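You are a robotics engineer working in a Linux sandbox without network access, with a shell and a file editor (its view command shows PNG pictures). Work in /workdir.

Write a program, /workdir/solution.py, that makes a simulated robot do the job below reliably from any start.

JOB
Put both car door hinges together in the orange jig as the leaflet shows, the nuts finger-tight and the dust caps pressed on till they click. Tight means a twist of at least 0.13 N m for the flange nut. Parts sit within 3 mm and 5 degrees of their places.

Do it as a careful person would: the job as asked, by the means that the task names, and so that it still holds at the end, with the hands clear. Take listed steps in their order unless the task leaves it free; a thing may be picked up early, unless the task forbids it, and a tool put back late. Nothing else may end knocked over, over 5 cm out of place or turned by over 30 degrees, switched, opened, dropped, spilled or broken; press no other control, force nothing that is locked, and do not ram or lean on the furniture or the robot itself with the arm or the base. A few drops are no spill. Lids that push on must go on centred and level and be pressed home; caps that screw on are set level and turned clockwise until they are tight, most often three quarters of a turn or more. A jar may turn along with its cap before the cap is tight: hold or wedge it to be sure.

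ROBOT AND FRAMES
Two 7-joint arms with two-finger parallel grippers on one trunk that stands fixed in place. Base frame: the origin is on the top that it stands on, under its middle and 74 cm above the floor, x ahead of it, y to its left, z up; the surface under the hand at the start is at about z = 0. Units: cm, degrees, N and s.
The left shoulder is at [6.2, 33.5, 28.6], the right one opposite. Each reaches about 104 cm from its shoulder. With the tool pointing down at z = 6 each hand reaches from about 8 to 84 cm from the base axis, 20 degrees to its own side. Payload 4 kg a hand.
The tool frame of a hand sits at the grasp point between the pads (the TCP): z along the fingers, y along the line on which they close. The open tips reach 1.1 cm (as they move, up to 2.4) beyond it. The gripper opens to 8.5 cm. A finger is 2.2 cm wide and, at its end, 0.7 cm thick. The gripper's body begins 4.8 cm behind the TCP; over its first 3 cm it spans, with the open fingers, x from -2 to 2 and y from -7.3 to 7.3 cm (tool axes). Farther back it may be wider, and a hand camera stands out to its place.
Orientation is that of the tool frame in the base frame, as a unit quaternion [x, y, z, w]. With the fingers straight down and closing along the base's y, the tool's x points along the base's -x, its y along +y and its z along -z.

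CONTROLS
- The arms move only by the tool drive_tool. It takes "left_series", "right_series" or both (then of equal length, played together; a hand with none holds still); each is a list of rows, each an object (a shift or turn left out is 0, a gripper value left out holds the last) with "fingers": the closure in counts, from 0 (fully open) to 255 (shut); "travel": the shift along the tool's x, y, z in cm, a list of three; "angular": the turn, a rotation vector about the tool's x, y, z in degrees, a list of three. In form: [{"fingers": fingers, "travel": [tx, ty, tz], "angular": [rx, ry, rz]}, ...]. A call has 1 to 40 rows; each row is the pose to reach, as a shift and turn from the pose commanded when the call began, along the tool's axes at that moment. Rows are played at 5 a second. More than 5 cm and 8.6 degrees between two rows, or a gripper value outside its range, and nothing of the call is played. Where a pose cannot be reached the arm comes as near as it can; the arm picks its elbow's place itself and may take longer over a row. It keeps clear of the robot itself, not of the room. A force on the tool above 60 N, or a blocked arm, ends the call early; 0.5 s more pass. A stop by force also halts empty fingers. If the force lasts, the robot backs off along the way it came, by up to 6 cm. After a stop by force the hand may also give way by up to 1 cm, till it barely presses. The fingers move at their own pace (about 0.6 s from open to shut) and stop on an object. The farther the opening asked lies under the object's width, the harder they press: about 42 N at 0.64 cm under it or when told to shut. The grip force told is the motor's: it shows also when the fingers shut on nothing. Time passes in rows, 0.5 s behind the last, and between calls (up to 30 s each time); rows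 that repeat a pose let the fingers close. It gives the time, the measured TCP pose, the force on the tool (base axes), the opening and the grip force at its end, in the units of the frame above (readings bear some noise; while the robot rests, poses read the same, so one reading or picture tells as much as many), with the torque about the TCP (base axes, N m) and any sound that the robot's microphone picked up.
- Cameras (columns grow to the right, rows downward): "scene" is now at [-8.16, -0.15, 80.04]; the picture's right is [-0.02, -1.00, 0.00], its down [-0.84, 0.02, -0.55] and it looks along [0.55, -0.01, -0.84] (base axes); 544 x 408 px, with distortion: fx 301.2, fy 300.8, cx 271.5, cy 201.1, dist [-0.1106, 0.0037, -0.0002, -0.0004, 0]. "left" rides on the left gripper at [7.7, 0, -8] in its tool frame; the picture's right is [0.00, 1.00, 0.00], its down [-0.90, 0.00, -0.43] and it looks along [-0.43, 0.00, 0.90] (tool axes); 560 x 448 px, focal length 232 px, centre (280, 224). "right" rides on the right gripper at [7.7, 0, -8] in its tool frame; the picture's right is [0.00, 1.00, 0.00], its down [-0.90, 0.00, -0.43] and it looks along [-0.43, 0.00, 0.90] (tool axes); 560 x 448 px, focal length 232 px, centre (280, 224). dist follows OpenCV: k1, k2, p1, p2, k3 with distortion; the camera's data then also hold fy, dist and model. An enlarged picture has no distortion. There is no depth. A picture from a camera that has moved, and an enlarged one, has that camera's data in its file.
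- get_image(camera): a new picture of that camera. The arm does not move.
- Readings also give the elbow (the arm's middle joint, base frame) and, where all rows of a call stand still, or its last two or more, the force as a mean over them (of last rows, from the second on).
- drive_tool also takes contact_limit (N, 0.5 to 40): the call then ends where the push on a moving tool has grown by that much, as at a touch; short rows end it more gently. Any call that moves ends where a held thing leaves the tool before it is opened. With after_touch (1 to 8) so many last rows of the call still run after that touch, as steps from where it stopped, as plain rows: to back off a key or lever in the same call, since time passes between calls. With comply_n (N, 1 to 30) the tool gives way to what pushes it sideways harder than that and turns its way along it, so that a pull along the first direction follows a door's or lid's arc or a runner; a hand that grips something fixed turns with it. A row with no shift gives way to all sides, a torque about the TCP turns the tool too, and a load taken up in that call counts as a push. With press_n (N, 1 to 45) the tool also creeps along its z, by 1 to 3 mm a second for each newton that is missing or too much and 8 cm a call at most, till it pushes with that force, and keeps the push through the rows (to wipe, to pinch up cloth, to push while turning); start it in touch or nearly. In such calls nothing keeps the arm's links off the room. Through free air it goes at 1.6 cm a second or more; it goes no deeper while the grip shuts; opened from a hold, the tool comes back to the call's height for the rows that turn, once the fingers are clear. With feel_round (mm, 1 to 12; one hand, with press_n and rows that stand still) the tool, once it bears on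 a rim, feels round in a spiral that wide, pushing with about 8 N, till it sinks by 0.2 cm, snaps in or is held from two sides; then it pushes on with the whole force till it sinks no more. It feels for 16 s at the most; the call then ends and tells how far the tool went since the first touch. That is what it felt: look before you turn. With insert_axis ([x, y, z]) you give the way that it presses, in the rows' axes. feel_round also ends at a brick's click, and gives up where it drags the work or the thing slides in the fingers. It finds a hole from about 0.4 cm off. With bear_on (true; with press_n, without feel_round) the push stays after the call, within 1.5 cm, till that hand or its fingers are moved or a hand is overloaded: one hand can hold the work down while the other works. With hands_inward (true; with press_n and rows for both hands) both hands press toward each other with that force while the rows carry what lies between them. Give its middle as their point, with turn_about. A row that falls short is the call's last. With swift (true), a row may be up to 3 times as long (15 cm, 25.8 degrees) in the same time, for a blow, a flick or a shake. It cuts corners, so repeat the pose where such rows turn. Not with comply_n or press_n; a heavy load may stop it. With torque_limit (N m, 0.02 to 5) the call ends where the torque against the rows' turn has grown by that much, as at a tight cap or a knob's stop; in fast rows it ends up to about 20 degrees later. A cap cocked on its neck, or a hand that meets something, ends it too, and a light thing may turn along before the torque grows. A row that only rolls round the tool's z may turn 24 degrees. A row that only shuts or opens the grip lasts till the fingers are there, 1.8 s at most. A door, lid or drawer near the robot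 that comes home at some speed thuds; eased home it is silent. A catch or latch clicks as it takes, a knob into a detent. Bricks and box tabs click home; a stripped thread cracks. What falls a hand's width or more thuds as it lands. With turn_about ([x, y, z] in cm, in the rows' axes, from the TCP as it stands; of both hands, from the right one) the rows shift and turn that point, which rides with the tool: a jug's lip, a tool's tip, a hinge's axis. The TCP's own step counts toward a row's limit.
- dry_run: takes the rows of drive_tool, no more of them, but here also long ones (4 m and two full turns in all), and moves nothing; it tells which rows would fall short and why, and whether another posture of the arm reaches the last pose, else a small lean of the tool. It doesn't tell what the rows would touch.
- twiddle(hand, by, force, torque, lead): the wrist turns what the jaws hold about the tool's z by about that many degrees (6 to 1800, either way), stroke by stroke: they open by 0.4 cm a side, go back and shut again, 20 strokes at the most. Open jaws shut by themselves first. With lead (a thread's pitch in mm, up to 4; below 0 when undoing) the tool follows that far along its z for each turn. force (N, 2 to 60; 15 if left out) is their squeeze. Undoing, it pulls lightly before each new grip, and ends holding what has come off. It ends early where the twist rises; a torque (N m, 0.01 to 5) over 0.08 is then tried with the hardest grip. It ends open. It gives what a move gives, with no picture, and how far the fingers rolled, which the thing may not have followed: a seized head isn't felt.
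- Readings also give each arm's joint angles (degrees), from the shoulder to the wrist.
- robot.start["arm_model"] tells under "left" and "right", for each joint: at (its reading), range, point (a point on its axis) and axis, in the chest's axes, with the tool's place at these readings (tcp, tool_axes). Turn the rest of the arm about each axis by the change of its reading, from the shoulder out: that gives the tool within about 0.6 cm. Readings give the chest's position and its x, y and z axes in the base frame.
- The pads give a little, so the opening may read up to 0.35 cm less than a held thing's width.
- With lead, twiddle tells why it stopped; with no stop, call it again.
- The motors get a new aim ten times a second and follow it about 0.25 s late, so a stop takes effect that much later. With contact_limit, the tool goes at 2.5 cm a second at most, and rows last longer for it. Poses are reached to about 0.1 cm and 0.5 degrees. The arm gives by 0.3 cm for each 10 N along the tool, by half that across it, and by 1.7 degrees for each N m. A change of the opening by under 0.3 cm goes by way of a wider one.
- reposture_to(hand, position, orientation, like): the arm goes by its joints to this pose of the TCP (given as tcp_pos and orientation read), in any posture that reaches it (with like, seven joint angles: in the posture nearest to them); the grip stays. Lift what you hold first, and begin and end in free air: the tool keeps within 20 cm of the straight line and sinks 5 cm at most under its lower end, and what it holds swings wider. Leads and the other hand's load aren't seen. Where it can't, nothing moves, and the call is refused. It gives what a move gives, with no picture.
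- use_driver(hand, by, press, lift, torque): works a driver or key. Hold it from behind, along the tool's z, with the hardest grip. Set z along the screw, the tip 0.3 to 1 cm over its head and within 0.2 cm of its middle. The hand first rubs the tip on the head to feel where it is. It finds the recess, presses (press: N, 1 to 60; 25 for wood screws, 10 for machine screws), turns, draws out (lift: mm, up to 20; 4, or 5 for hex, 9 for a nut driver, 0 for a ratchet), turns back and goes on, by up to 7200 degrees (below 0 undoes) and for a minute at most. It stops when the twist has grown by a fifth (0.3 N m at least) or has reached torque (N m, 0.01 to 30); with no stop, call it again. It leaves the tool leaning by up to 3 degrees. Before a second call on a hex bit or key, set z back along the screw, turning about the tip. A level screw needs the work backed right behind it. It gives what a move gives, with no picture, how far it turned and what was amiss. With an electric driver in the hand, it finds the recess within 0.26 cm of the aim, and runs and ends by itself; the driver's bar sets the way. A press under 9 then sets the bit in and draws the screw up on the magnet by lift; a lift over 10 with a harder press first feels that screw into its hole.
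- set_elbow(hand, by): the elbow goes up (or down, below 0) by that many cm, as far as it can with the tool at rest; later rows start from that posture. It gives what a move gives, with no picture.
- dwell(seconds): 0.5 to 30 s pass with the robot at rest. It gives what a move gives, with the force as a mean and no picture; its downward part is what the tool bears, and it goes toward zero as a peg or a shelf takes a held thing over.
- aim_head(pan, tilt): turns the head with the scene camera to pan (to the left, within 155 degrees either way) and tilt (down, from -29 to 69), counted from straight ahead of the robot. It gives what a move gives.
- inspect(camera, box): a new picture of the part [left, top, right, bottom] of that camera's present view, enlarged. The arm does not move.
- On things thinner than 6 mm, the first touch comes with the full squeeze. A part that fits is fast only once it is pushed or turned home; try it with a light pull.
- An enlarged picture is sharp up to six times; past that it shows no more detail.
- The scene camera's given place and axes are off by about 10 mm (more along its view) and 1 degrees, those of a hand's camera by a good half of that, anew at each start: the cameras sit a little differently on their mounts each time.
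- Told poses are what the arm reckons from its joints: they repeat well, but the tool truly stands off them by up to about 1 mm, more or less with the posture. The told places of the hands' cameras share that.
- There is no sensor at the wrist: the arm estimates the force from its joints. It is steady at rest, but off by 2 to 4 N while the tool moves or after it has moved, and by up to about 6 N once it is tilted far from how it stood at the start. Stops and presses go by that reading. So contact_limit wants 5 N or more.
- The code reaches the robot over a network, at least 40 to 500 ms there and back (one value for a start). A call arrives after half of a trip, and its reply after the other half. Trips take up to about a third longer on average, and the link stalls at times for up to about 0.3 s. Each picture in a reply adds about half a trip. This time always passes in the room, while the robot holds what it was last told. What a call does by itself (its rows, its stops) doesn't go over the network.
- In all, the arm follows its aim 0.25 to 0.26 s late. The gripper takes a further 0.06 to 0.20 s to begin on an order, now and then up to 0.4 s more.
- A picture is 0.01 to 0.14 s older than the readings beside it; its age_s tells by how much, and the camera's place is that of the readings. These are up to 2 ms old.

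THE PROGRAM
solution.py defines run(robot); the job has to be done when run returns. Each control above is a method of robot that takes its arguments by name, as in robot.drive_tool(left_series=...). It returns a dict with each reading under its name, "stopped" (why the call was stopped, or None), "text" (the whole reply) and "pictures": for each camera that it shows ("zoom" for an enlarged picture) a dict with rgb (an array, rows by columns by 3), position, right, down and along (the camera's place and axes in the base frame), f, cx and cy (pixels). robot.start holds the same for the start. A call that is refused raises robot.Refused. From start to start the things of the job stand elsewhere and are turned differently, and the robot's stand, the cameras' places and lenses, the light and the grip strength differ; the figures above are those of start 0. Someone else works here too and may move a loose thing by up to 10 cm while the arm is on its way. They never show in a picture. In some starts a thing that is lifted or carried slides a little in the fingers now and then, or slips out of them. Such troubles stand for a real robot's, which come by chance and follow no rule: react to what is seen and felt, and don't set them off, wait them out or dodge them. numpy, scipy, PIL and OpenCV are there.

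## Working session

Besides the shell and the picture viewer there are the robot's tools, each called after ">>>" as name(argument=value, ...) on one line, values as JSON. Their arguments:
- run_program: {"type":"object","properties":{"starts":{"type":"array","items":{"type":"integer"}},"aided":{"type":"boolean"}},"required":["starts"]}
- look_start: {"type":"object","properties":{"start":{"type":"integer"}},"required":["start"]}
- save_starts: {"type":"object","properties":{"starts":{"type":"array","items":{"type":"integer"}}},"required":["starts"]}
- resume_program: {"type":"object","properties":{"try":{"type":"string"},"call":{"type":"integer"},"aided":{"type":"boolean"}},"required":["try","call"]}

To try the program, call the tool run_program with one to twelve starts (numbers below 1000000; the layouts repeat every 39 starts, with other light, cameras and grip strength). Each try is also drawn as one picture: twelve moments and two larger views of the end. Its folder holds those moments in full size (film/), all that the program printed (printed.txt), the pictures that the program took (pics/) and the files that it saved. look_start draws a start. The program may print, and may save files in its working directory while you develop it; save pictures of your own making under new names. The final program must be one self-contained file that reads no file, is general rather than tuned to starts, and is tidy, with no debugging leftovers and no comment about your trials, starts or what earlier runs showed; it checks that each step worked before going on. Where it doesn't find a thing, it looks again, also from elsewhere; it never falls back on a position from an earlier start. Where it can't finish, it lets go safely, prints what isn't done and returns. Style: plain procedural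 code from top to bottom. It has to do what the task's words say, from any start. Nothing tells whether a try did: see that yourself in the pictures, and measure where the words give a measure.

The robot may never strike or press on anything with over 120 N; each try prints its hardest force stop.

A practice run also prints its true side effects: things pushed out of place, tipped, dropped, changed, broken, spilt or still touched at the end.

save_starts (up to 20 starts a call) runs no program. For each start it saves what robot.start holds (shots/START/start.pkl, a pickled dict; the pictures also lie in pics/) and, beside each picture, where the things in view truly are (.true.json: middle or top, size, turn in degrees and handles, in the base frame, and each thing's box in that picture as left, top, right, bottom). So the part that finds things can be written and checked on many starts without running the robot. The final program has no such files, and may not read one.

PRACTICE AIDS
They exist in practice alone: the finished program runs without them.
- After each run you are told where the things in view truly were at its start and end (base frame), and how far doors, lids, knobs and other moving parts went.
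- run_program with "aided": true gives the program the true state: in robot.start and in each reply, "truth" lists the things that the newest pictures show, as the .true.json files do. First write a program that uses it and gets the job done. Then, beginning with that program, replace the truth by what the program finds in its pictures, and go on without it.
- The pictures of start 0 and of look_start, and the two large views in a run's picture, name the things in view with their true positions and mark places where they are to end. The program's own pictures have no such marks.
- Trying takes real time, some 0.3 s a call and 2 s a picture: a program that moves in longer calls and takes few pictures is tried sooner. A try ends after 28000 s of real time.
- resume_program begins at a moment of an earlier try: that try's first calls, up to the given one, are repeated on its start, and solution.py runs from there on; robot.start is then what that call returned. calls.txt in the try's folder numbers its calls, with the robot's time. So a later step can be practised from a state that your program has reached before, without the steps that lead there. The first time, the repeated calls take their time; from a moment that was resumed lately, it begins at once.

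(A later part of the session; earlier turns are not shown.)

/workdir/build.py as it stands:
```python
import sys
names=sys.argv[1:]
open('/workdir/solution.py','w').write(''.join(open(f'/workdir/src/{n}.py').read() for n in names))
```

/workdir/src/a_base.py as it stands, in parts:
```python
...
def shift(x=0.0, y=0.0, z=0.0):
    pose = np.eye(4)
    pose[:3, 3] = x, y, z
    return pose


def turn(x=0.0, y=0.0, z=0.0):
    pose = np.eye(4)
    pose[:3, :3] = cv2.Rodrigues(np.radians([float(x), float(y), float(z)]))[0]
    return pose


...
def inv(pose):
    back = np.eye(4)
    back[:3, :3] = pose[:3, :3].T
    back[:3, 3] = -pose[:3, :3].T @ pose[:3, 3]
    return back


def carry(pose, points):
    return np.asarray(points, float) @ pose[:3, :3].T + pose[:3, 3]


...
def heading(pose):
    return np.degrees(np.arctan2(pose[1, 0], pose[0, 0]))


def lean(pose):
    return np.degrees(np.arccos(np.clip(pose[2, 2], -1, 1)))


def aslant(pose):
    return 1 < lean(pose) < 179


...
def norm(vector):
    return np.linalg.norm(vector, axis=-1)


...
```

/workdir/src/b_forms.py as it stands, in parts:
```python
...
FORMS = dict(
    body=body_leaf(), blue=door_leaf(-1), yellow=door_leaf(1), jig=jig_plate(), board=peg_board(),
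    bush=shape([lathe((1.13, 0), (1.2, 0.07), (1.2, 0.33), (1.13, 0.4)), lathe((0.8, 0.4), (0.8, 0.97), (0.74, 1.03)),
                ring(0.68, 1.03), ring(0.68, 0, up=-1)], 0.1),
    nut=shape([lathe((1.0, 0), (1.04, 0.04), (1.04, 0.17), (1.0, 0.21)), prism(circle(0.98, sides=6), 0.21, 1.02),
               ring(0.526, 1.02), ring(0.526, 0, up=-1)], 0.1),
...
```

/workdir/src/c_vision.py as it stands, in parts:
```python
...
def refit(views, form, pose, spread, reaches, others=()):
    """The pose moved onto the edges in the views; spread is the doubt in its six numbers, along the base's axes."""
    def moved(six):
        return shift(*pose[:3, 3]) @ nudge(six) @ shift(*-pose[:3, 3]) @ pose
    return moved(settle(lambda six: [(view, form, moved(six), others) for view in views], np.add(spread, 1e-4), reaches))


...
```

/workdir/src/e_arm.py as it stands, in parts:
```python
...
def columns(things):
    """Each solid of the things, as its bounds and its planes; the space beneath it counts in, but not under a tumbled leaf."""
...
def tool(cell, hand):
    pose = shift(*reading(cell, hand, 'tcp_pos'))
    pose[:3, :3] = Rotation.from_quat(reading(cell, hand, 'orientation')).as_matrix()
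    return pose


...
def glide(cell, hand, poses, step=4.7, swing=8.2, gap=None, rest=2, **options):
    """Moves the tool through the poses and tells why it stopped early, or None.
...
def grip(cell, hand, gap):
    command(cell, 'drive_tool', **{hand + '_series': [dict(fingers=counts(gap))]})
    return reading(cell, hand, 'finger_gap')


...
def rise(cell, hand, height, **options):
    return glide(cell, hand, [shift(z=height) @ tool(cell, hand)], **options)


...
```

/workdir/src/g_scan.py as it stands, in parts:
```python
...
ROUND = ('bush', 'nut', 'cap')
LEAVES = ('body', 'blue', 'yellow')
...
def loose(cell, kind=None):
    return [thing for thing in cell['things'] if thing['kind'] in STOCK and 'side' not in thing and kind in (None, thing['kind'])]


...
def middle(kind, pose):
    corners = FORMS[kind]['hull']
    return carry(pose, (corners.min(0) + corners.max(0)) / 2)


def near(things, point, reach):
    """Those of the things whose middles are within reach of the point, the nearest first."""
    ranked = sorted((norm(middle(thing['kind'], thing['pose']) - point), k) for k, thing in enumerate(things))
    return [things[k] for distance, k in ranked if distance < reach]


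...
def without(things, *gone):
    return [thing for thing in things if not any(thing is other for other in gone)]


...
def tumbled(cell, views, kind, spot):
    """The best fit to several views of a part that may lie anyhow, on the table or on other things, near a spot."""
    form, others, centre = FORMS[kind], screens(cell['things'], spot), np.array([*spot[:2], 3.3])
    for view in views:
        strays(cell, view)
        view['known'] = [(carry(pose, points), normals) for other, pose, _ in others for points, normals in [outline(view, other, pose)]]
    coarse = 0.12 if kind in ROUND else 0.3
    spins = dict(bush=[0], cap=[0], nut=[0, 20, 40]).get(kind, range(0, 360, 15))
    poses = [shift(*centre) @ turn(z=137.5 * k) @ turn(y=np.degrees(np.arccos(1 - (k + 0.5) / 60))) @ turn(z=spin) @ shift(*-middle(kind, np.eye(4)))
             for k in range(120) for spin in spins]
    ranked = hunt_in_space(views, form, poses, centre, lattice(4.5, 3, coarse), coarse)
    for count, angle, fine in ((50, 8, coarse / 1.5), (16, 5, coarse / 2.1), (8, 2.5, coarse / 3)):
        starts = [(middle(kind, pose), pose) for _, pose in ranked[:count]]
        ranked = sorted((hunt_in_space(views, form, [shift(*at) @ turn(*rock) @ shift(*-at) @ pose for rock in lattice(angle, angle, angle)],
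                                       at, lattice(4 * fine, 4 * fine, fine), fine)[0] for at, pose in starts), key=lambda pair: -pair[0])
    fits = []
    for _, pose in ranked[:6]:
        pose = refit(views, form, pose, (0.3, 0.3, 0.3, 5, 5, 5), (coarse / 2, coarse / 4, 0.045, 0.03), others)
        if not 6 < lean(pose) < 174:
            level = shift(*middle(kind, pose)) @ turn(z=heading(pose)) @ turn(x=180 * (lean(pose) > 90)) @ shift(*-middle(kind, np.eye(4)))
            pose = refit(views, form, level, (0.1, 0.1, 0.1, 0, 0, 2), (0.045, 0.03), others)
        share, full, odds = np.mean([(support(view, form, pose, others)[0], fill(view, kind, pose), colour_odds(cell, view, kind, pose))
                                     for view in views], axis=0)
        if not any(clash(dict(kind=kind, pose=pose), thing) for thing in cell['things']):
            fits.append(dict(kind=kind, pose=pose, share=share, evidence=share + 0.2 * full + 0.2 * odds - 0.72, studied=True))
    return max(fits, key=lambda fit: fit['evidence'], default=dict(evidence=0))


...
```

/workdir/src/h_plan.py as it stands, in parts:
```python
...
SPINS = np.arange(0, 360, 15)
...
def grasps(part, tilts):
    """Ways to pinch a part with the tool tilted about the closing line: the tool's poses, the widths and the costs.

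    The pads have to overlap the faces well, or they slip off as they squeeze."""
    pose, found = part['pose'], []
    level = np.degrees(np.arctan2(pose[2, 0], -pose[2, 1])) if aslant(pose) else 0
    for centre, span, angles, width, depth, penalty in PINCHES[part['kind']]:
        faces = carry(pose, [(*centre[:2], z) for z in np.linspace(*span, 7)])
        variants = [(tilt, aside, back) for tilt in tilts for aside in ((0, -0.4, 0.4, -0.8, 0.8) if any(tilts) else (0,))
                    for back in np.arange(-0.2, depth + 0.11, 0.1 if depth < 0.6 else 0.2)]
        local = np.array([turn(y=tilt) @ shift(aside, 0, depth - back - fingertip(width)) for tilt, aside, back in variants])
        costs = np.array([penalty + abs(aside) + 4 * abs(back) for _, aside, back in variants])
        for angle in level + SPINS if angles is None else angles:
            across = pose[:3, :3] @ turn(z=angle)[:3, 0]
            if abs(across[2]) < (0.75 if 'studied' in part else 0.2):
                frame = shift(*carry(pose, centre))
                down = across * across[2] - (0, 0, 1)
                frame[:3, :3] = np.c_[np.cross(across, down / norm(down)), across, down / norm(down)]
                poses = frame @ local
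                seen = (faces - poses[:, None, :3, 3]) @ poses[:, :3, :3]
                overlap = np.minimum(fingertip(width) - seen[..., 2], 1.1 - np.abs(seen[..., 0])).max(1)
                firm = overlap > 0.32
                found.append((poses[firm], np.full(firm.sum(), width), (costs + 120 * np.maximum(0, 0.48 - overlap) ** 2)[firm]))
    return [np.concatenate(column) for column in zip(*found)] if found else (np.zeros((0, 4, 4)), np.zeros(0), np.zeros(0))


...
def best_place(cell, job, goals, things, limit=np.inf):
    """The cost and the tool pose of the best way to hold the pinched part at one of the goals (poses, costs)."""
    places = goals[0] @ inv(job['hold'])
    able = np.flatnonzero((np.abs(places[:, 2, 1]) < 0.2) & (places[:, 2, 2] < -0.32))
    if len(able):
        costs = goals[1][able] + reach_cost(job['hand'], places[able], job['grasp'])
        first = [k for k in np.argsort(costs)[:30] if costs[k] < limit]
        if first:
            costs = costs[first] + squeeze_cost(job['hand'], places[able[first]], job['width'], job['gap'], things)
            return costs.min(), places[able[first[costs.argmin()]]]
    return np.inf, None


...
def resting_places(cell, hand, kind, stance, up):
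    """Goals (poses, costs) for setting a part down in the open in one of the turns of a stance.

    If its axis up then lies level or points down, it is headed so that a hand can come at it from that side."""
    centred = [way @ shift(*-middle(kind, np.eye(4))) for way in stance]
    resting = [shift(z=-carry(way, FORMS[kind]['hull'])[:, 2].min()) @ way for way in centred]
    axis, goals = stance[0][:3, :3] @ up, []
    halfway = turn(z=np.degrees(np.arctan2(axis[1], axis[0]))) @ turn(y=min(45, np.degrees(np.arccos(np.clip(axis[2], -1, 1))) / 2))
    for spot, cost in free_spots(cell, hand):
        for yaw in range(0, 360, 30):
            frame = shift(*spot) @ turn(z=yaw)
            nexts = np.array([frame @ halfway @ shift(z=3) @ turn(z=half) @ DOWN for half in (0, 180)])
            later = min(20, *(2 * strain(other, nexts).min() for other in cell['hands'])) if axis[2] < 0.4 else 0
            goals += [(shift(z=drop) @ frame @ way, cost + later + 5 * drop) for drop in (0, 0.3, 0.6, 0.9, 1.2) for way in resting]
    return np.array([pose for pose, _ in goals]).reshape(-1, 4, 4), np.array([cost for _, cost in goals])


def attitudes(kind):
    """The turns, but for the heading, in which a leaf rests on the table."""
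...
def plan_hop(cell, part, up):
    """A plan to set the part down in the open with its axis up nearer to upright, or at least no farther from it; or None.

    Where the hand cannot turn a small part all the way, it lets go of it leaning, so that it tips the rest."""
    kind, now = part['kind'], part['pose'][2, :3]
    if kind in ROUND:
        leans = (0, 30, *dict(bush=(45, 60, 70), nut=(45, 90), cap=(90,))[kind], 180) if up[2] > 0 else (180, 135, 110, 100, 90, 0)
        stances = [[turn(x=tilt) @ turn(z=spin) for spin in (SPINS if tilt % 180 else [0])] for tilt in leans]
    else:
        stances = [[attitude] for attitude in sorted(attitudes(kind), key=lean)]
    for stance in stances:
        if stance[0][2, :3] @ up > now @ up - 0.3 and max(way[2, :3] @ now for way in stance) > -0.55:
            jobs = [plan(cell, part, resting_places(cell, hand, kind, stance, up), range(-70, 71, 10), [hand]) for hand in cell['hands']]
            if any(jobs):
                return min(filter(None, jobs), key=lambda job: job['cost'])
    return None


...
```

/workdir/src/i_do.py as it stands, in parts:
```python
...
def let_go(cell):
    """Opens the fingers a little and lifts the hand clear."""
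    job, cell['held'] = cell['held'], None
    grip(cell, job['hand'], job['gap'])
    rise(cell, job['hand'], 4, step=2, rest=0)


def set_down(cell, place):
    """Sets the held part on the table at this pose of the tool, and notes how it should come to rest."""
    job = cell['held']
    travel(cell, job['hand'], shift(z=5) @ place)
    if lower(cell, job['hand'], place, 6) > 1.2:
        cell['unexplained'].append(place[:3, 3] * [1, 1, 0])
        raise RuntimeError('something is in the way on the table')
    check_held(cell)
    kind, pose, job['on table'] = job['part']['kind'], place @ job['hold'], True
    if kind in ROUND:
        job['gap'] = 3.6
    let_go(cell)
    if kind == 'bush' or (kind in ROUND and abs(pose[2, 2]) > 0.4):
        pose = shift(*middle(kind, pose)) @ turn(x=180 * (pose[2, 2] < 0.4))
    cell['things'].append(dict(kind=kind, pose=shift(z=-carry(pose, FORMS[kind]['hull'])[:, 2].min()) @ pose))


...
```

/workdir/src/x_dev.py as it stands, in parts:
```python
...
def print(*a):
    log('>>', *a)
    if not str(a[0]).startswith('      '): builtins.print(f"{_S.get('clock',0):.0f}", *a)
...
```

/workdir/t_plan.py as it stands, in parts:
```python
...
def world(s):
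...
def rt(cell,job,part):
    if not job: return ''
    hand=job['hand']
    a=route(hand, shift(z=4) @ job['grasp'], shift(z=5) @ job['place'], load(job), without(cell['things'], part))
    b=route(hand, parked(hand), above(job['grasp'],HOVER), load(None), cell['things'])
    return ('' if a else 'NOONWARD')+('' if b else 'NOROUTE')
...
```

```bash
cd /workdir && export OMP_NUM_THREADS=1 OPENBLAS_NUM_THREADS=1 && cat > t_mc.py <<'EOF'
from t_plan import *
def rest(kind,P):
    A=attitudes(kind); up=P[2,:3]; a=max(A,key=lambda a:a[2,:3]@up+(0.25 if lean(a)<1 else 0))
    R=P.copy(); R[:3,3]=0
    ax=np.cross(R[:3,:3]@a[2,:3],(0,0,1)); n=norm(ax)
    if n>1e-6: R=turn(*ax/n*np.degrees(np.arccos(np.clip(a[2,:3]@up,-1,1))))@R
    Q=shift(*middle(kind,P))@R@shift(*-middle(kind,np.eye(4)))
    return shift(z=-carry(Q,FORMS[kind]['hull'])[:,2].min())@Q
def right(cell,part):
    kind=part['kind']; txt=''
    for k in range(5):
        if lean(part['pose'])<1: return txt+' OK'
        for tries in range(4):
            job=plan_hop(cell,part,np.array([0,0,1]))
            if not job or not rt(cell,job,part): break
            cell['failed'].append((job['hand'],job['grasp'])); txt+='(route)'
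        if not job: return txt+' FAIL'
        P=job['place']@job['hold']
        txt+=f"[{job['hand'][0]}{job['cost']:.0f} w{job['width']} {180-lean(job['grasp']):.0f}/{180-lean(job['place']):.0f} l{lean(P):.0f}]"
        part['pose']=rest(kind,P)
    return txt+' LOOP'
if __name__=='__main__':
  rng=np.random.default_rng(int(sys.argv[1]))
  if len(sys.argv)>3:
    for kind in LEAVES: print(kind,[(round(lean(a)),a[2,:3].round(2).tolist()) for a in attitudes(kind)])
  for n in range(int(sys.argv[2])):
    s=int(rng.integers(39)); cell=world(s); kind=rng.choice(['body','body','blue','yellow'])
    if not loose(cell,kind): continue
    cell['things']=without(cell['things'],loose(cell,kind)[0])
    A=attitudes(kind)[1:]; a=A[rng.integers(len(A))]
    while True:
        spot=carry(cell['jig']['pose'],(rng.uniform(-20,20),rng.uniform(-12,18),0))
        P=shift(*spot)@turn(z=rng.uniform(0,360))@a@shift(*-middle(kind,np.eye(4))); P=shift(z=-carry(P,FORMS[kind]['hull'])[:,2].min())@P
        pts=carry(P,FORMS[kind]['points'])
        if min((pts@pl[:,:3].T+pl[:,3]).max(1).min() for _,_,pl in columns(cell['things']))>0.1: break
    part=dict(kind=kind,pose=P,studied=True); cell['things'].append(part); t0=time.time()
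    print(s,kind,f'l{lean(P):.0f}',a[2,:3].round(1),carry(inv(cell['jig']['pose']),spot)[:2].round(),right(cell,part),f'{time.time()-t0:.0f}s',flush=True)
EOF
python3 - <<'EOF'
def sub(p,a,b):
    s=open(p).read(); assert s.count(a)==1,(p,a,s.count(a)); open(p,'w').write(s.replace(a,b))
H='/workdir/src/h_plan.py'; I='/workdir/src/i_do.py'
sub(H,"(0.75 if 'studied' in part else 0.2)","(0.75 if aslant(pose) else 0.2)")
sub(H,"able = np.flatnonzero((np.abs(places[:, 2, 1]) < 0.2) &","able = np.flatnonzero((np.abs(places[:, 2, 1]) < (0.2 if job['part']['kind'] in ROUND else 0.75)) &")
sub(H,"cost + later + 5 * drop) for drop","cost + later + 5 * drop + lean(way) / 8) for drop")
sub(H,'''        stances = [[attitude] for attitude in sorted(attitudes(kind), key=lean)]
''','''        stances = [[attitude] for attitude in sorted(attitudes(kind), key=lean)]
        stances[0] += [turn(x=30) @ turn(z=spin) for spin in SPINS[::2]]
''')
sub(H,"Where the hand cannot turn a small part all the way","Where the hand cannot turn the part all the way")
sub(I,'''    grip(cell, job['hand'], job['gap'])
    rise(cell, job['hand'], 4, step=2, rest=0)
''','''    grip(cell, job['hand'], job['gap'])
    glide(cell, job['hand'], [tool(cell, job['hand']) @ shift(z=-4)], step=2, rest=0)
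''')
sub(I,"Opens the fingers a little and lifts the hand clear.","Opens the fingers a little and draws the hand back.")
sub(I,'''    if kind == 'bush' or (kind in ROUND and abs(pose[2, 2]) > 0.4):
        pose = shift(*middle(kind, pose)) @ turn(x=180 * (pose[2, 2] < 0.4))
''','''    if kind == 'bush' or pose[2, 2] > 0.4 or (kind in ROUND and pose[2, 2] < -0.4):
        pose = levelled(kind, pose, pose[2, 2] < 0.4)
''')
G='/workdir/src/g_scan.py'
sub(G,'''def near(things, point, reach):''','''def levelled(kind, pose, over):
    """The pose with the same middle and heading that stands upright or, with over, on its head."""
    return shift(*middle(kind, pose)) @ turn(z=heading(pose)) @ turn(x=180 * over) @ shift(*-middle(kind, np.eye(4)))


def near(things, point, reach):''')
sub(G,'''            level = shift(*middle(kind, pose)) @ turn(z=heading(pose)) @ turn(x=180 * (lean(pose) > 90)) @ shift(*-middle(kind, np.eye(4)))
            pose = refit(views, form, level, (0.1''','''            pose = refit(views, form, levelled(kind, pose, lean(pose) > 90), (0.1''')
EOF
timeout 500 python3 t_mc.py 1 24 v > /tmp/a.txt 2>&1 & timeout 500 python3 t_mc.py 2 24 > /tmp/b.txt 2>&1; wait; cat /tmp/a.txt /tmp/b.txt | cut -c1-200
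```

```text
body [(0, [0.0, 0.0, 1.0]), (161, [-0.0, -0.32, -0.95]), (96, [-0.79, 0.61, -0.1]), (96, [0.79, 0.61, -0.1]), (90, [0.0, -1.0, 0.0]), (106, [-0.13, 0.95, -0.28]), (106, [0.13, 0.95, -0.28])]
blue [(0, [0.0, 0.0, 1.0]), (154, [-0.44, 0.0, -0.9]), (90, [1.0, 0.0, 0.0]), (90, [-0.59, 0.81, 0.0]), (90, [0.15, -0.99, 0.0]), (90, [-0.92, -0.38, 0.0])]
yellow [(0, [0.0, 0.0, 1.0]), (154, [0.44, 0.0, -0.9]), (90, [0.59, 0.81, -0.0]), (90, [-1.0, 0.0, 0.0]), (90, [-0.15, -0.99, 0.0]), (90, [0.92, -0.38, -0.0])]
18 blue l90 [ 0.2 -1.   0. ] [-14.  16.] [l13 w0.6 31/60 l0] OK 5s
37 yellow l90 [-1.  0.  0.] [-19.  11.] [l24 w2.89 44/50 l0] OK 9s
31 body l96 [ 0.8  0.6 -0.1] [19. 17.] [l22 w0.58 52/57 l0] OK 5s
30 body l90 [ 0. -1.  0.] [-9. -7.] [r19 w1.18 30/60 l0] OK 5s
16 blue l90 [1. 0. 0.] [ 17. -11.] [r22 w2.89 53/40 l0] OK 4s
4 yellow l90 [-1.  0.  0.] [-18.   7.] [r22 w2.89 44/50 l0] OK 18s
8 blue l90 [-0.9 -0.4  0. ] [14.  3.] [r23 w5.32 22/60 l30] OK 4s
10 yellow l90 [-0.2 -1.   0. ] [11. -6.] [l11 w0.6 41/50 l0] OK 2s
13 body l96 [ 0.8  0.6 -0.1] [  4. -11.]  FAIL 7s
3 body l106 [ 0.1  1.  -0.3] [-10.  11.] [r17 w6.32 50/56 l0] OK 3s
33 yellow l90 [ 0.6  0.8 -0. ] [13. -7.] [r18 w0.6 52/50 l0] OK 8s
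2 yellow l90 [ 0.6  0.8 -0. ] [ 8. -7.] [l21 w0.6 41/70 l0] OK 3s
19 body l90 [ 0. -1.  0.] [-3. 14.] [l16 w1.18 40/50 l0] OK 6s
10 body l106 [-0.1  1.  -0.3] [20. -5.] [l14 w6.32 41/66 l0] OK 2s
12 body l106 [ 0.1  1.  -0.3] [-5. -9.] [l19 w6.32 41/66 l0] OK 5s
10 body l96 [-0.8  0.6 -0.1] [-0. -6.] [l24 w0.58 38/62 l30] OK 2s
35 blue l90 [1. 0. 0.] [-8. 11.] [l22 w2.89 35/60 l0] OK 9s
30 yellow l154 [ 0.4  0.  -0.9] [14. -8.] [l27 w5.32 10/57 l90][l21 w5.32 30/58 l30] OK 13s
27 body l106 [ 0.1  1.  -0.3] [-11.  13.] [l19 w6.32 41/66 l0] OK 6s
15 yellow l90 [ 0.9 -0.4 -0. ] [-12.  18.] [l18 w5.32 45/50 l0] OK 15s
31 body l106 [ 0.1  1.  -0.3] [-9. 10.] [l17 w6.32 41/66 l0] OK 4s
25 blue l90 [1. 0. 0.] [ 16. -11.]  FAIL 2s
17 yellow l90 [ 0.6  0.8 -0. ] [-1. -8.] [l20 w0.6 52/50 l0] OK 4s
10 body l90 [ 0. -1.  0.] [-8. 11.] [l16 w1.18 20/70 l0] OK 2s
32 body l161 [-0.  -0.3 -0.9] [13. -9.] [l35 w6.32 30/41 l90][r17 w1.18 30/60 l0] OK 14s
11 yellow l90 [-0.2 -1.   0. ] [-12. -10.] [r15 w0.6 13/50 l30] OK 3s
7 blue l90 [1. 0. 0.] [-16.  -6.] [r25 w2.89 27/42 l30] OK 4s
21 blue l90 [ 0.2 -1.   0. ] [-2. 15.] [r20 w0.6 9/60 l30] OK 2s
2 yellow l90 [-1.  0.  0.] [ 4. 11.] [l23 w2.89 35/60 l0] OK 8s
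19 body l96 [-0.8  0.6 -0.1] [-13.  -7.] [l31 w0.58 46/46 l96][l24 w0.58 52/57 l0] OK 8s
6 body l161 [-0.  -0.3 -0.9] [13. -9.] [l29 w6.32 40/31 l90][l16 w1.18 40/50 l0] OK 14s
0 blue l90 [-0.6  0.8  0. ] [ 0. 17.]  FAIL 1s
4 blue l90 [-0.9 -0.4  0. ] [-18.  -3.] [l18 w5.32 45/50 l0] OK 6s
21 body l106 [-0.1  1.  -0.3] [-19.  -3.] [l18 w6.32 41/36 l30] OK 6s
23 yellow l90 [-1.  0.  0.] [ -7. -11.] [l35 w2.89 21/71 l30] OK 2s
4 yellow l90 [ 0.6  0.8 -0. ] [ 18. -10.]  FAIL 3s
37 blue l90 [-0.9 -0.4  0. ] [-17.  -6.] [l21 w5.32 30/45 l30] OK 5s
30 body l106 [-0.1  1.  -0.3] [16. 14.] [l18 w6.32 50/56 l0] OK 5s
9 body l106 [-0.1  1.  -0.3] [ 5. -9.] [l14 w6.32 41/66 l0] OK 1s
38 body l90 [ 0. -1.  0.] [-4. 17.] [r16 w1.18 50/40 l0] OK 6s
1 yellow l90 [ 0.9 -0.4 -0. ] [15.  5.] [l17 w5.32 45/50 l0] OK 14s
1 blue l154 [-0.4  0.  -0.9] [-20.  15.] [l39 w2.89 50/66 l90][l22 w2.89 35/60 l0] OK 6s
18 body l96 [ 0.8  0.6 -0.1] [19. 16.] (route)(route)(route)(route)[l32 w0.58 38/62 l30] OK 18s
10 body l90 [ 0. -1.  0.] [ 8. 15.] [l15 w1.18 30/60 l0] OK 2s
34 body l106 [ 0.1  1.  -0.3] [10. 17.] [r21 w6.32 12/12 l106][r16 w6.32 50/56 l0] OK 11s
15 body l96 [-0.8  0.6 -0.1] [18. -7.] [r21 w0.58 52/57 l0] OK 8s
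32 blue l154 [-0.4  0.  -0.9] [-16.  -6.] [l39 w0.6 33/70 l90][r12 w0.6 31/60 l0] OK 11s
19 yellow l90 [ 0.9 -0.4 -0. ] [ 19. -12.] [l18 w5.32 37/60 l0] OK 15s
```

```bash
cd /workdir; ls; wc -l src/*.py; cat mk.sh
```

```text
__pycache__
build.py
calib0.py
col.py
dev.py
fitdims.py
fitdims2.py
fitdims3.py
fitdims4.py
jigs.pkl
kin.py
lg.sh
lib0.py
lib1.py
mk.sh
mkexp.py
mont.py
pics
runs
shm.py
shots
solution.py
src
src_v1
src_v2
src_v3
src_v4
st.py
start0
t.py
t0.py
t_256.py
t_c.py
t_cov.py
t_fit.py
t_flip.py
t_jig.py
t_mc.py
t_near.py
t_one.py
t_plan.py
t_r.py
t_scan.py
t_seq.py
t_shade.py
t_tum.py
t_view.py
tri.py
wall.py
   135 src/a_base.py
    77 src/b_forms.py
   209 src/c_vision.py
    51 src/d_find.py
   349 src/e_arm.py
    86 src/f_setup.py
   361 src/g_scan.py
   216 src/h_plan.py
   402 src/i_do.py
    38 src/x_collect.py
    78 src/x_dev.py
    31 src/x_drop.py
    31 src/x_exp.py
     2 src/x_n.py
    29 src/x_track.py
  2095 total
#!/bin/bash
cd /workdir && python3 build.py a_base b_forms c_vision d_find e_arm f_setup g_scan h_plan i_do "$@" && python3 -c "import ast;ast.parse(open('/workdir/solution.py').read())" && wc -l solution.py
```

```bash
cd /workdir; cat src/h_plan.py
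```

```text
# ---------------------------------------------------------------- choosing grasps

HOVER = 8.0
SPINS = np.arange(0, 360, 15)
# A point between the two faces, their lowest and highest z, the directions to close along (None: any), the width,
# how far the tips should go beyond the point, and a penalty.
PINCHES = dict(
    body=[((x, 2.47, 2.9), (0, 3.6), (90, 270), 0.58, 0.75, abs(x) / 4) for x in (0, -1.9, 1.9)] +
         [((0, 2.47, 2.9), (0.2, 3.4), (0, 180), 6.32, 0.75, 3), ((0, 2.47, 1.5), (0.2, 3.4), (0, 180), 6.32, 0.3, 5),
          ((0, 0, 2.7), (1.1, 3.2), None, 1.18, 0.75, 6)],
    bush=[((0, 0, 0.78), (0.4, 0.97), None, 1.58, 0.3, 0), ((0, 0, 0.18), (0.07, 0.33), None, 2.38, 0.35, 1)],
    nut=[((0, 0, 0.72), (0.21, 1.02), range(30, 360, 60), 1.7, 0.2, 0), ((0, 0, 0.72), (0.21, 1.02), None, 1.96, 0.2, 4),
         ((0, 0, 0.1), (0.02, 0.19), None, 2.06, 0.5, 3)],
    cap=[((0, 0, 0.8), (0, 1.28), None, 2.49, 0.3, 0)],
    **{kind: [((4.07 * s, y, 3.2), (0, 4), (0, 180), 0.6, 0.9, abs(y + 1.4) / 2) for y in (-1.4, -3.3)] +
             [((4.07 * s, -1.89, z), (0.2, 3.8), (90, 270), 5.32, 0.75, 8 - 1.5 * z) for z in (3.2, 1.6)] +
             [((0, 0, 0.9), (0, 1.47), (90 - 19 * s, 270 - 19 * s), 2.89, 0.5, 8)] for kind, s in (('blue', -1), ('yellow', 1))})


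def grasps(part, tilts):
    """Ways to pinch a part with the tool tilted about the closing line: the tool's poses, the widths and the costs.

    The pads have to overlap the faces well, or they slip off as they squeeze."""
    pose, found = part['pose'], []
    level = np.degrees(np.arctan2(pose[2, 0], -pose[2, 1])) if aslant(pose) else 0
    for centre, span, angles, width, depth, penalty in PINCHES[part['kind']]:
        faces = carry(pose, [(*centre[:2], z) for z in np.linspace(*span, 7)])
        variants = [(tilt, aside, back) for tilt in tilts for aside in ((0, -0.4, 0.4, -0.8, 0.8) if any(tilts) else (0,))
                    for back in np.arange(-0.2, depth + 0.11, 0.1 if depth < 0.6 else 0.2)]
        local = np.array([turn(y=tilt) @ shift(aside, 0, depth - back - fingertip(width)) for tilt, aside, back in variants])
        costs = np.array([penalty + abs(aside) + 4 * abs(back) for _, aside, back in variants])
        for angle in level + SPINS if angles is None else angles:
            across = pose[:3, :3] @ turn(z=angle)[:3, 0]
            if abs(across[2]) < (0.75 if aslant(pose) else 0.2):
                frame = shift(*carry(pose, centre))
                down = across * across[2] - (0, 0, 1)
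                frame[:3, :3] = np.c_[np.cross(across, down / norm(down)), across, down / norm(down)]
                poses = frame @ local
                seen = (faces - poses[:, None, :3, 3]) @ poses[:, :3, :3]
                overlap = np.minimum(fingertip(width) - seen[..., 2], 1.1 - np.abs(seen[..., 0])).max(1)
                firm = overlap > 0.32
                found.append((poses[firm], np.full(firm.sum(), width), (costs + 120 * np.maximum(0, 0.48 - overlap) ** 2)[firm]))
    return [np.concatenate(column) for column in zip(*found)] if found else (np.zeros((0, 4, 4)), np.zeros(0), np.zeros(0))


def slant_cost(cosines):
    slants = np.degrees(np.arccos(np.clip(cosines, -1, 1)))
    return np.where(slants > 71, np.inf, (slants / 25) ** 2)


def reach_cost(hand, poses, start):
    """What it costs to work at these tool poses and above them, coming from start."""
    return 2 * np.maximum(strain(hand, poses), strain(hand, shift(z=HOVER) @ poses)) \
        + np.abs(posture(hand, poses) - posture(hand, start[None])).max(1) / 90


def squeeze_cost(hand, poses, width, gap, things):
    """What it costs that the hand, open or shut, comes close to things at these poses; infinite where it touches them."""
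    costs = np.full(len(poses), np.inf)
    clear = room(hand, poses, np.r_[hand_balls(gap), hand_balls(round(width + 0.12, 2))], things, 0.1) > 0.03
    if clear.any():
        costs[clear] = 25 * (0.4 - room(hand, shift(z=0.5) @ poses[clear], hand_balls(gap), things, 0.4))
    return costs


def best_place(cell, job, goals, things, limit=np.inf):
    """The cost and the tool pose of the best way to hold the pinched part at one of the goals (poses, costs)."""
    places = goals[0] @ inv(job['hold'])
    able = np.flatnonzero((np.abs(places[:, 2, 1]) < (0.2 if job['part']['kind'] in ROUND else 0.75)) & (places[:, 2, 2] < -0.32))
    if len(able):
        costs = goals[1][able] + reach_cost(job['hand'], places[able], job['grasp'])
        first = [k for k in np.argsort(costs)[:30] if costs[k] < limit]
        if first:
            costs = costs[first] + squeeze_cost(job['hand'], places[able[first]], job['width'], job['gap'], things)
            return costs.min(), places[able[first[costs.argmin()]]]
    return np.inf, None


def plan(cell, part, goals, tilts=(0,), hands=None, ghosts=()):
    """The cheapest way to pinch a part and to hold it at one of the goals (poses, costs), or None."""
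    poses, widths, costs = grasps(part, tilts)
    if not len(poses) or not len(goals[0]):
        return None
    ups = np.unique(goals[0][:, 2, :3].round(3), axis=0) @ part['pose'][:3, :3].T
    costs = costs + slant_cost(-poses[:, 2, 2]) + slant_cost((-poses[:, :3, 2] @ ups.T).max(1))
    things, options = [*cell['things'], *ghosts], []
    for width in np.unique(widths):
        edges = [(x, side * (width / 2 + 0.1), fingertip(width), 0) for x in np.linspace(-1.1, 1.1, 7) for side in (-1, 1)]
        sketch = np.r_[edges, hand_balls(round(width + 0.55, 2))[::11]]
        costs[widths == width] += np.where(clearance(poses[widths == width], sketch, things, 0.1) > 0.03, 0, np.inf)
    for hand in hands or cell['hands']:
        totals = costs + reach_cost(hand, poses, tool(cell, hand)) + 1.5 * (hand != cell['working'])
        for other, pose in cell['failed']:
            alike = (poses[:, :3, :3] * pose[:3, :3]).sum(1) > 0.95
            totals += (other == hand) * (norm(poses[:, :3, 3] - pose[:3, 3]) < 2) * (alike @ [0, 2, 3] + 1)
        options += [(totals[k], hand, k) for k in np.flatnonzero(np.isfinite(totals))]
    best = dict(cost=np.inf)
    for cost, hand, k in sorted(options)[:3000]:
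        if cost + goals[1].min() >= best['cost'] - 1:
            break
        job = dict(hand=hand, part=part, grasp=poses[k], width=widths[k], hold=inv(poses[k]) @ part['pose'])
        if carry(job['hold'], FORMS[part['kind']]['hull'])[:, 2].min() < -4.2:
            continue
        squeeze, job['gap'] = min((squeeze_cost(hand, poses[k:k + 1], widths[k], gap, things)[0], gap)
                                  for gap in np.round(widths[k] + np.array([0.9, 0.55]), 2))
        if cost + squeeze < best['cost'] and \
                room(hand, np.array([above(poses[k], height) for height in (1.2, 2.4, 4.5)]), hand_balls(job['gap']), things, 0.1).min() > 0.03:
            more, job['place'] = best_place(cell, job, goals, without(things, part), best['cost'] - cost - squeeze)
            best = min(best, job | dict(cost=cost + squeeze + more), key=lambda job: job['cost'])
    return best if 'hand' in best else None


def free_spots(cell, hand):
    """Open places on the table, near the jig, where this hand works with ease, each with its cost."""
    grid = np.stack(np.meshgrid(np.arange(-42.0, 43, 2), np.arange(-26.0, 27, 2), 0), -1).reshape(-1, 3)
    spots = carry(cell['jig']['pose'], grid[(grid[:, :2] > cell['table'][0] + 10).all(1)])
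    clear = np.full(len(spots), 11.0)
    for _, _, planes in columns(cell['things']):
        clear = np.minimum(clear, (spots @ planes[:, :3].T + planes[:, 3]).max(1))
    for spot in cell['unexplained']:
        clear = np.minimum(clear, norm(spots - spot) - 2)
    strains = {other: strain(other, np.array([shift(*spot + (0, 0, 5)) @ turn(z=np.degrees(np.arctan2(*(spot - shoulder(other))[1::-1]))) @ DOWN
                                              for spot in spots])) for other in cell['hands']}
    costs = np.where(clear > 5, 0.8 * (11 - clear), np.inf) + 0.08 * norm(spots - cell['jig']['pose'][:3, 3]) \
        + 2 * strains[hand] + np.minimum(np.max(list(strains.values()), axis=0), 3)
    chosen = []
    while len(chosen) < 10 and np.isfinite(costs.min()):
        chosen.append((spots[costs.argmin()], costs.min()))
        costs[norm(spots - chosen[-1][0]) < 9] = np.inf
    return chosen


def resting_places(cell, hand, kind, stance, up):
    """Goals (poses, costs) for setting a part down in the open in one of the turns of a stance.

    If its axis up then lies level or points down, it is headed so that a hand can come at it from that side."""
    centred = [way @ shift(*-middle(kind, np.eye(4))) for way in stance]
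    resting = [shift(z=-carry(way, FORMS[kind]['hull'])[:, 2].min()) @ way for way in centred]
    axis, goals = stance[0][:3, :3] @ up, []
    halfway = turn(z=np.degrees(np.arctan2(axis[1], axis[0]))) @ turn(y=min(45, np.degrees(np.arccos(np.clip(axis[2], -1, 1))) / 2))
    for spot, cost in free_spots(cell, hand):
        for yaw in range(0, 360, 30):
            frame = shift(*spot) @ turn(z=yaw)
            nexts = np.array([frame @ halfway @ shift(z=3) @ turn(z=half) @ DOWN for half in (0, 180)])
            later = min(20, *(2 * strain(other, nexts).min() for other in cell['hands'])) if axis[2] < 0.4 else 0
            goals += [(shift(z=drop) @ frame @ way, cost + later + 5 * drop + lean(way) / 8) for drop in (0, 0.3, 0.6, 0.9, 1.2) for way in resting]
    return np.array([pose for pose, _ in goals]).reshape(-1, 4, 4), np.array([cost for _, cost in goals])


def attitudes(kind):
    """The turns, but for the heading, in which a leaf rests on the table."""
    pieces = [ConvexHull(corners) for corners in FORMS[kind]['corners']]
    weight = np.average([piece.points.mean(0) for piece in pieces], axis=0, weights=[piece.volume for piece in pieces])
    hull, downs = ConvexHull(FORMS[kind]['hull']), [np.array([0, 0, -1.0])]
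    for face, plane in zip(hull.simplices, hull.equations):
        shares = np.linalg.solve(np.r_[np.c_[hull.points[face].T, plane[:3]], [[1, 1, 1, 0]]], [*weight, 1])[:3]
        if shares.min() > 0 and max(down @ plane[:3] for down in downs) < 0.97:
            downs.append(plane[:3])
    return [turn(*Rotation.align_vectors([(0, 0, -1)], [down])[0].as_rotvec(degrees=True)) for down in downs]


def plan_hop(cell, part, up):
    """A plan to set the part down in the open with its axis up nearer to upright, or at least no farther from it; or None.

    Where the hand cannot turn the part all the way, it lets go of it leaning, so that it tips the rest."""
    kind, now = part['kind'], part['pose'][2, :3]
    if kind in ROUND:
        leans = (0, 30, *dict(bush=(45, 60, 70), nut=(45, 90), cap=(90,))[kind], 180) if up[2] > 0 else (180, 135, 110, 100, 90, 0)
        stances = [[turn(x=tilt) @ turn(z=spin) for spin in (SPINS if tilt % 180 else [0])] for tilt in leans]
    else:
        stances = [[attitude] for attitude in sorted(attitudes(kind), key=lean)]
        stances[0] += [turn(x=30) @ turn(z=spin) for spin in SPINS[::2]]
    for stance in stances:
        if stance[0][2, :3] @ up > now @ up - 0.3 and max(way[2, :3] @ now for way in stance) > -0.55:
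            jobs = [plan(cell, part, resting_places(cell, hand, kind, stance, up), range(-70, 71, 10), [hand]) for hand in cell['hands']]
            if any(jobs):
                return min(filter(None, jobs), key=lambda job: job['cost'])
    return None


# ---------------------------------------------------------------- where the parts belong

PIN = 4.955, 3.363
PITCH = 1.5
# For each step of the leaflet: its name, the kinds for the left and the right hinge, and the part's place over the pin's axis.
STEPS = (('body leaf', ('body', 'body'), shift(z=2.216)),
         ('lower bush', ('bush', 'bush'), shift(z=3.27)),
         ('door leaf', ('blue', 'yellow'), shift(z=3.62)),
         ('upper bush', ('bush', 'bush'), shift(z=5.44) @ turn(x=180)),
         ('flange nut', ('nut', 'nut'), shift(z=5.44)),
         ('dust cap', ('cap', 'cap'), shift(z=5.7)))


def fitted(cell, side):
    return [thing for thing in cell['things'] if thing.get('side') == side]


def seat(cell, side, place):
    """The pose of a part that has this place on the left (-1) or the right (1) hinge."""
    pin = cell['jig']['pose'] @ shift(side * PIN[0], PIN[1])
    if fitted(cell, side):
        pin[:2, 3] = fitted(cell, side)[0]['pose'][:2, 3]
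    return pin @ place


def plan_fit(cell, part, goal):
    """A plan to take a part that stands the right way up straight to its goal with the tool pointing down, or None.

    An upper bush is let go just above its seat, since the fingers that hold its flange meet the door leaf first."""
    if part['pose'][2, 2] * goal[2, 2] < 0.995:
        return None
    poses = np.array([shift(z=0.25 * (goal[2, 2] < 0)) @ goal @ turn(z=spin) for spin in (SPINS if part['kind'] in ROUND else [0])])
    job = plan(cell, part, (poses, np.zeros(len(poses))))
    return job and job | dict(direct=True)
```

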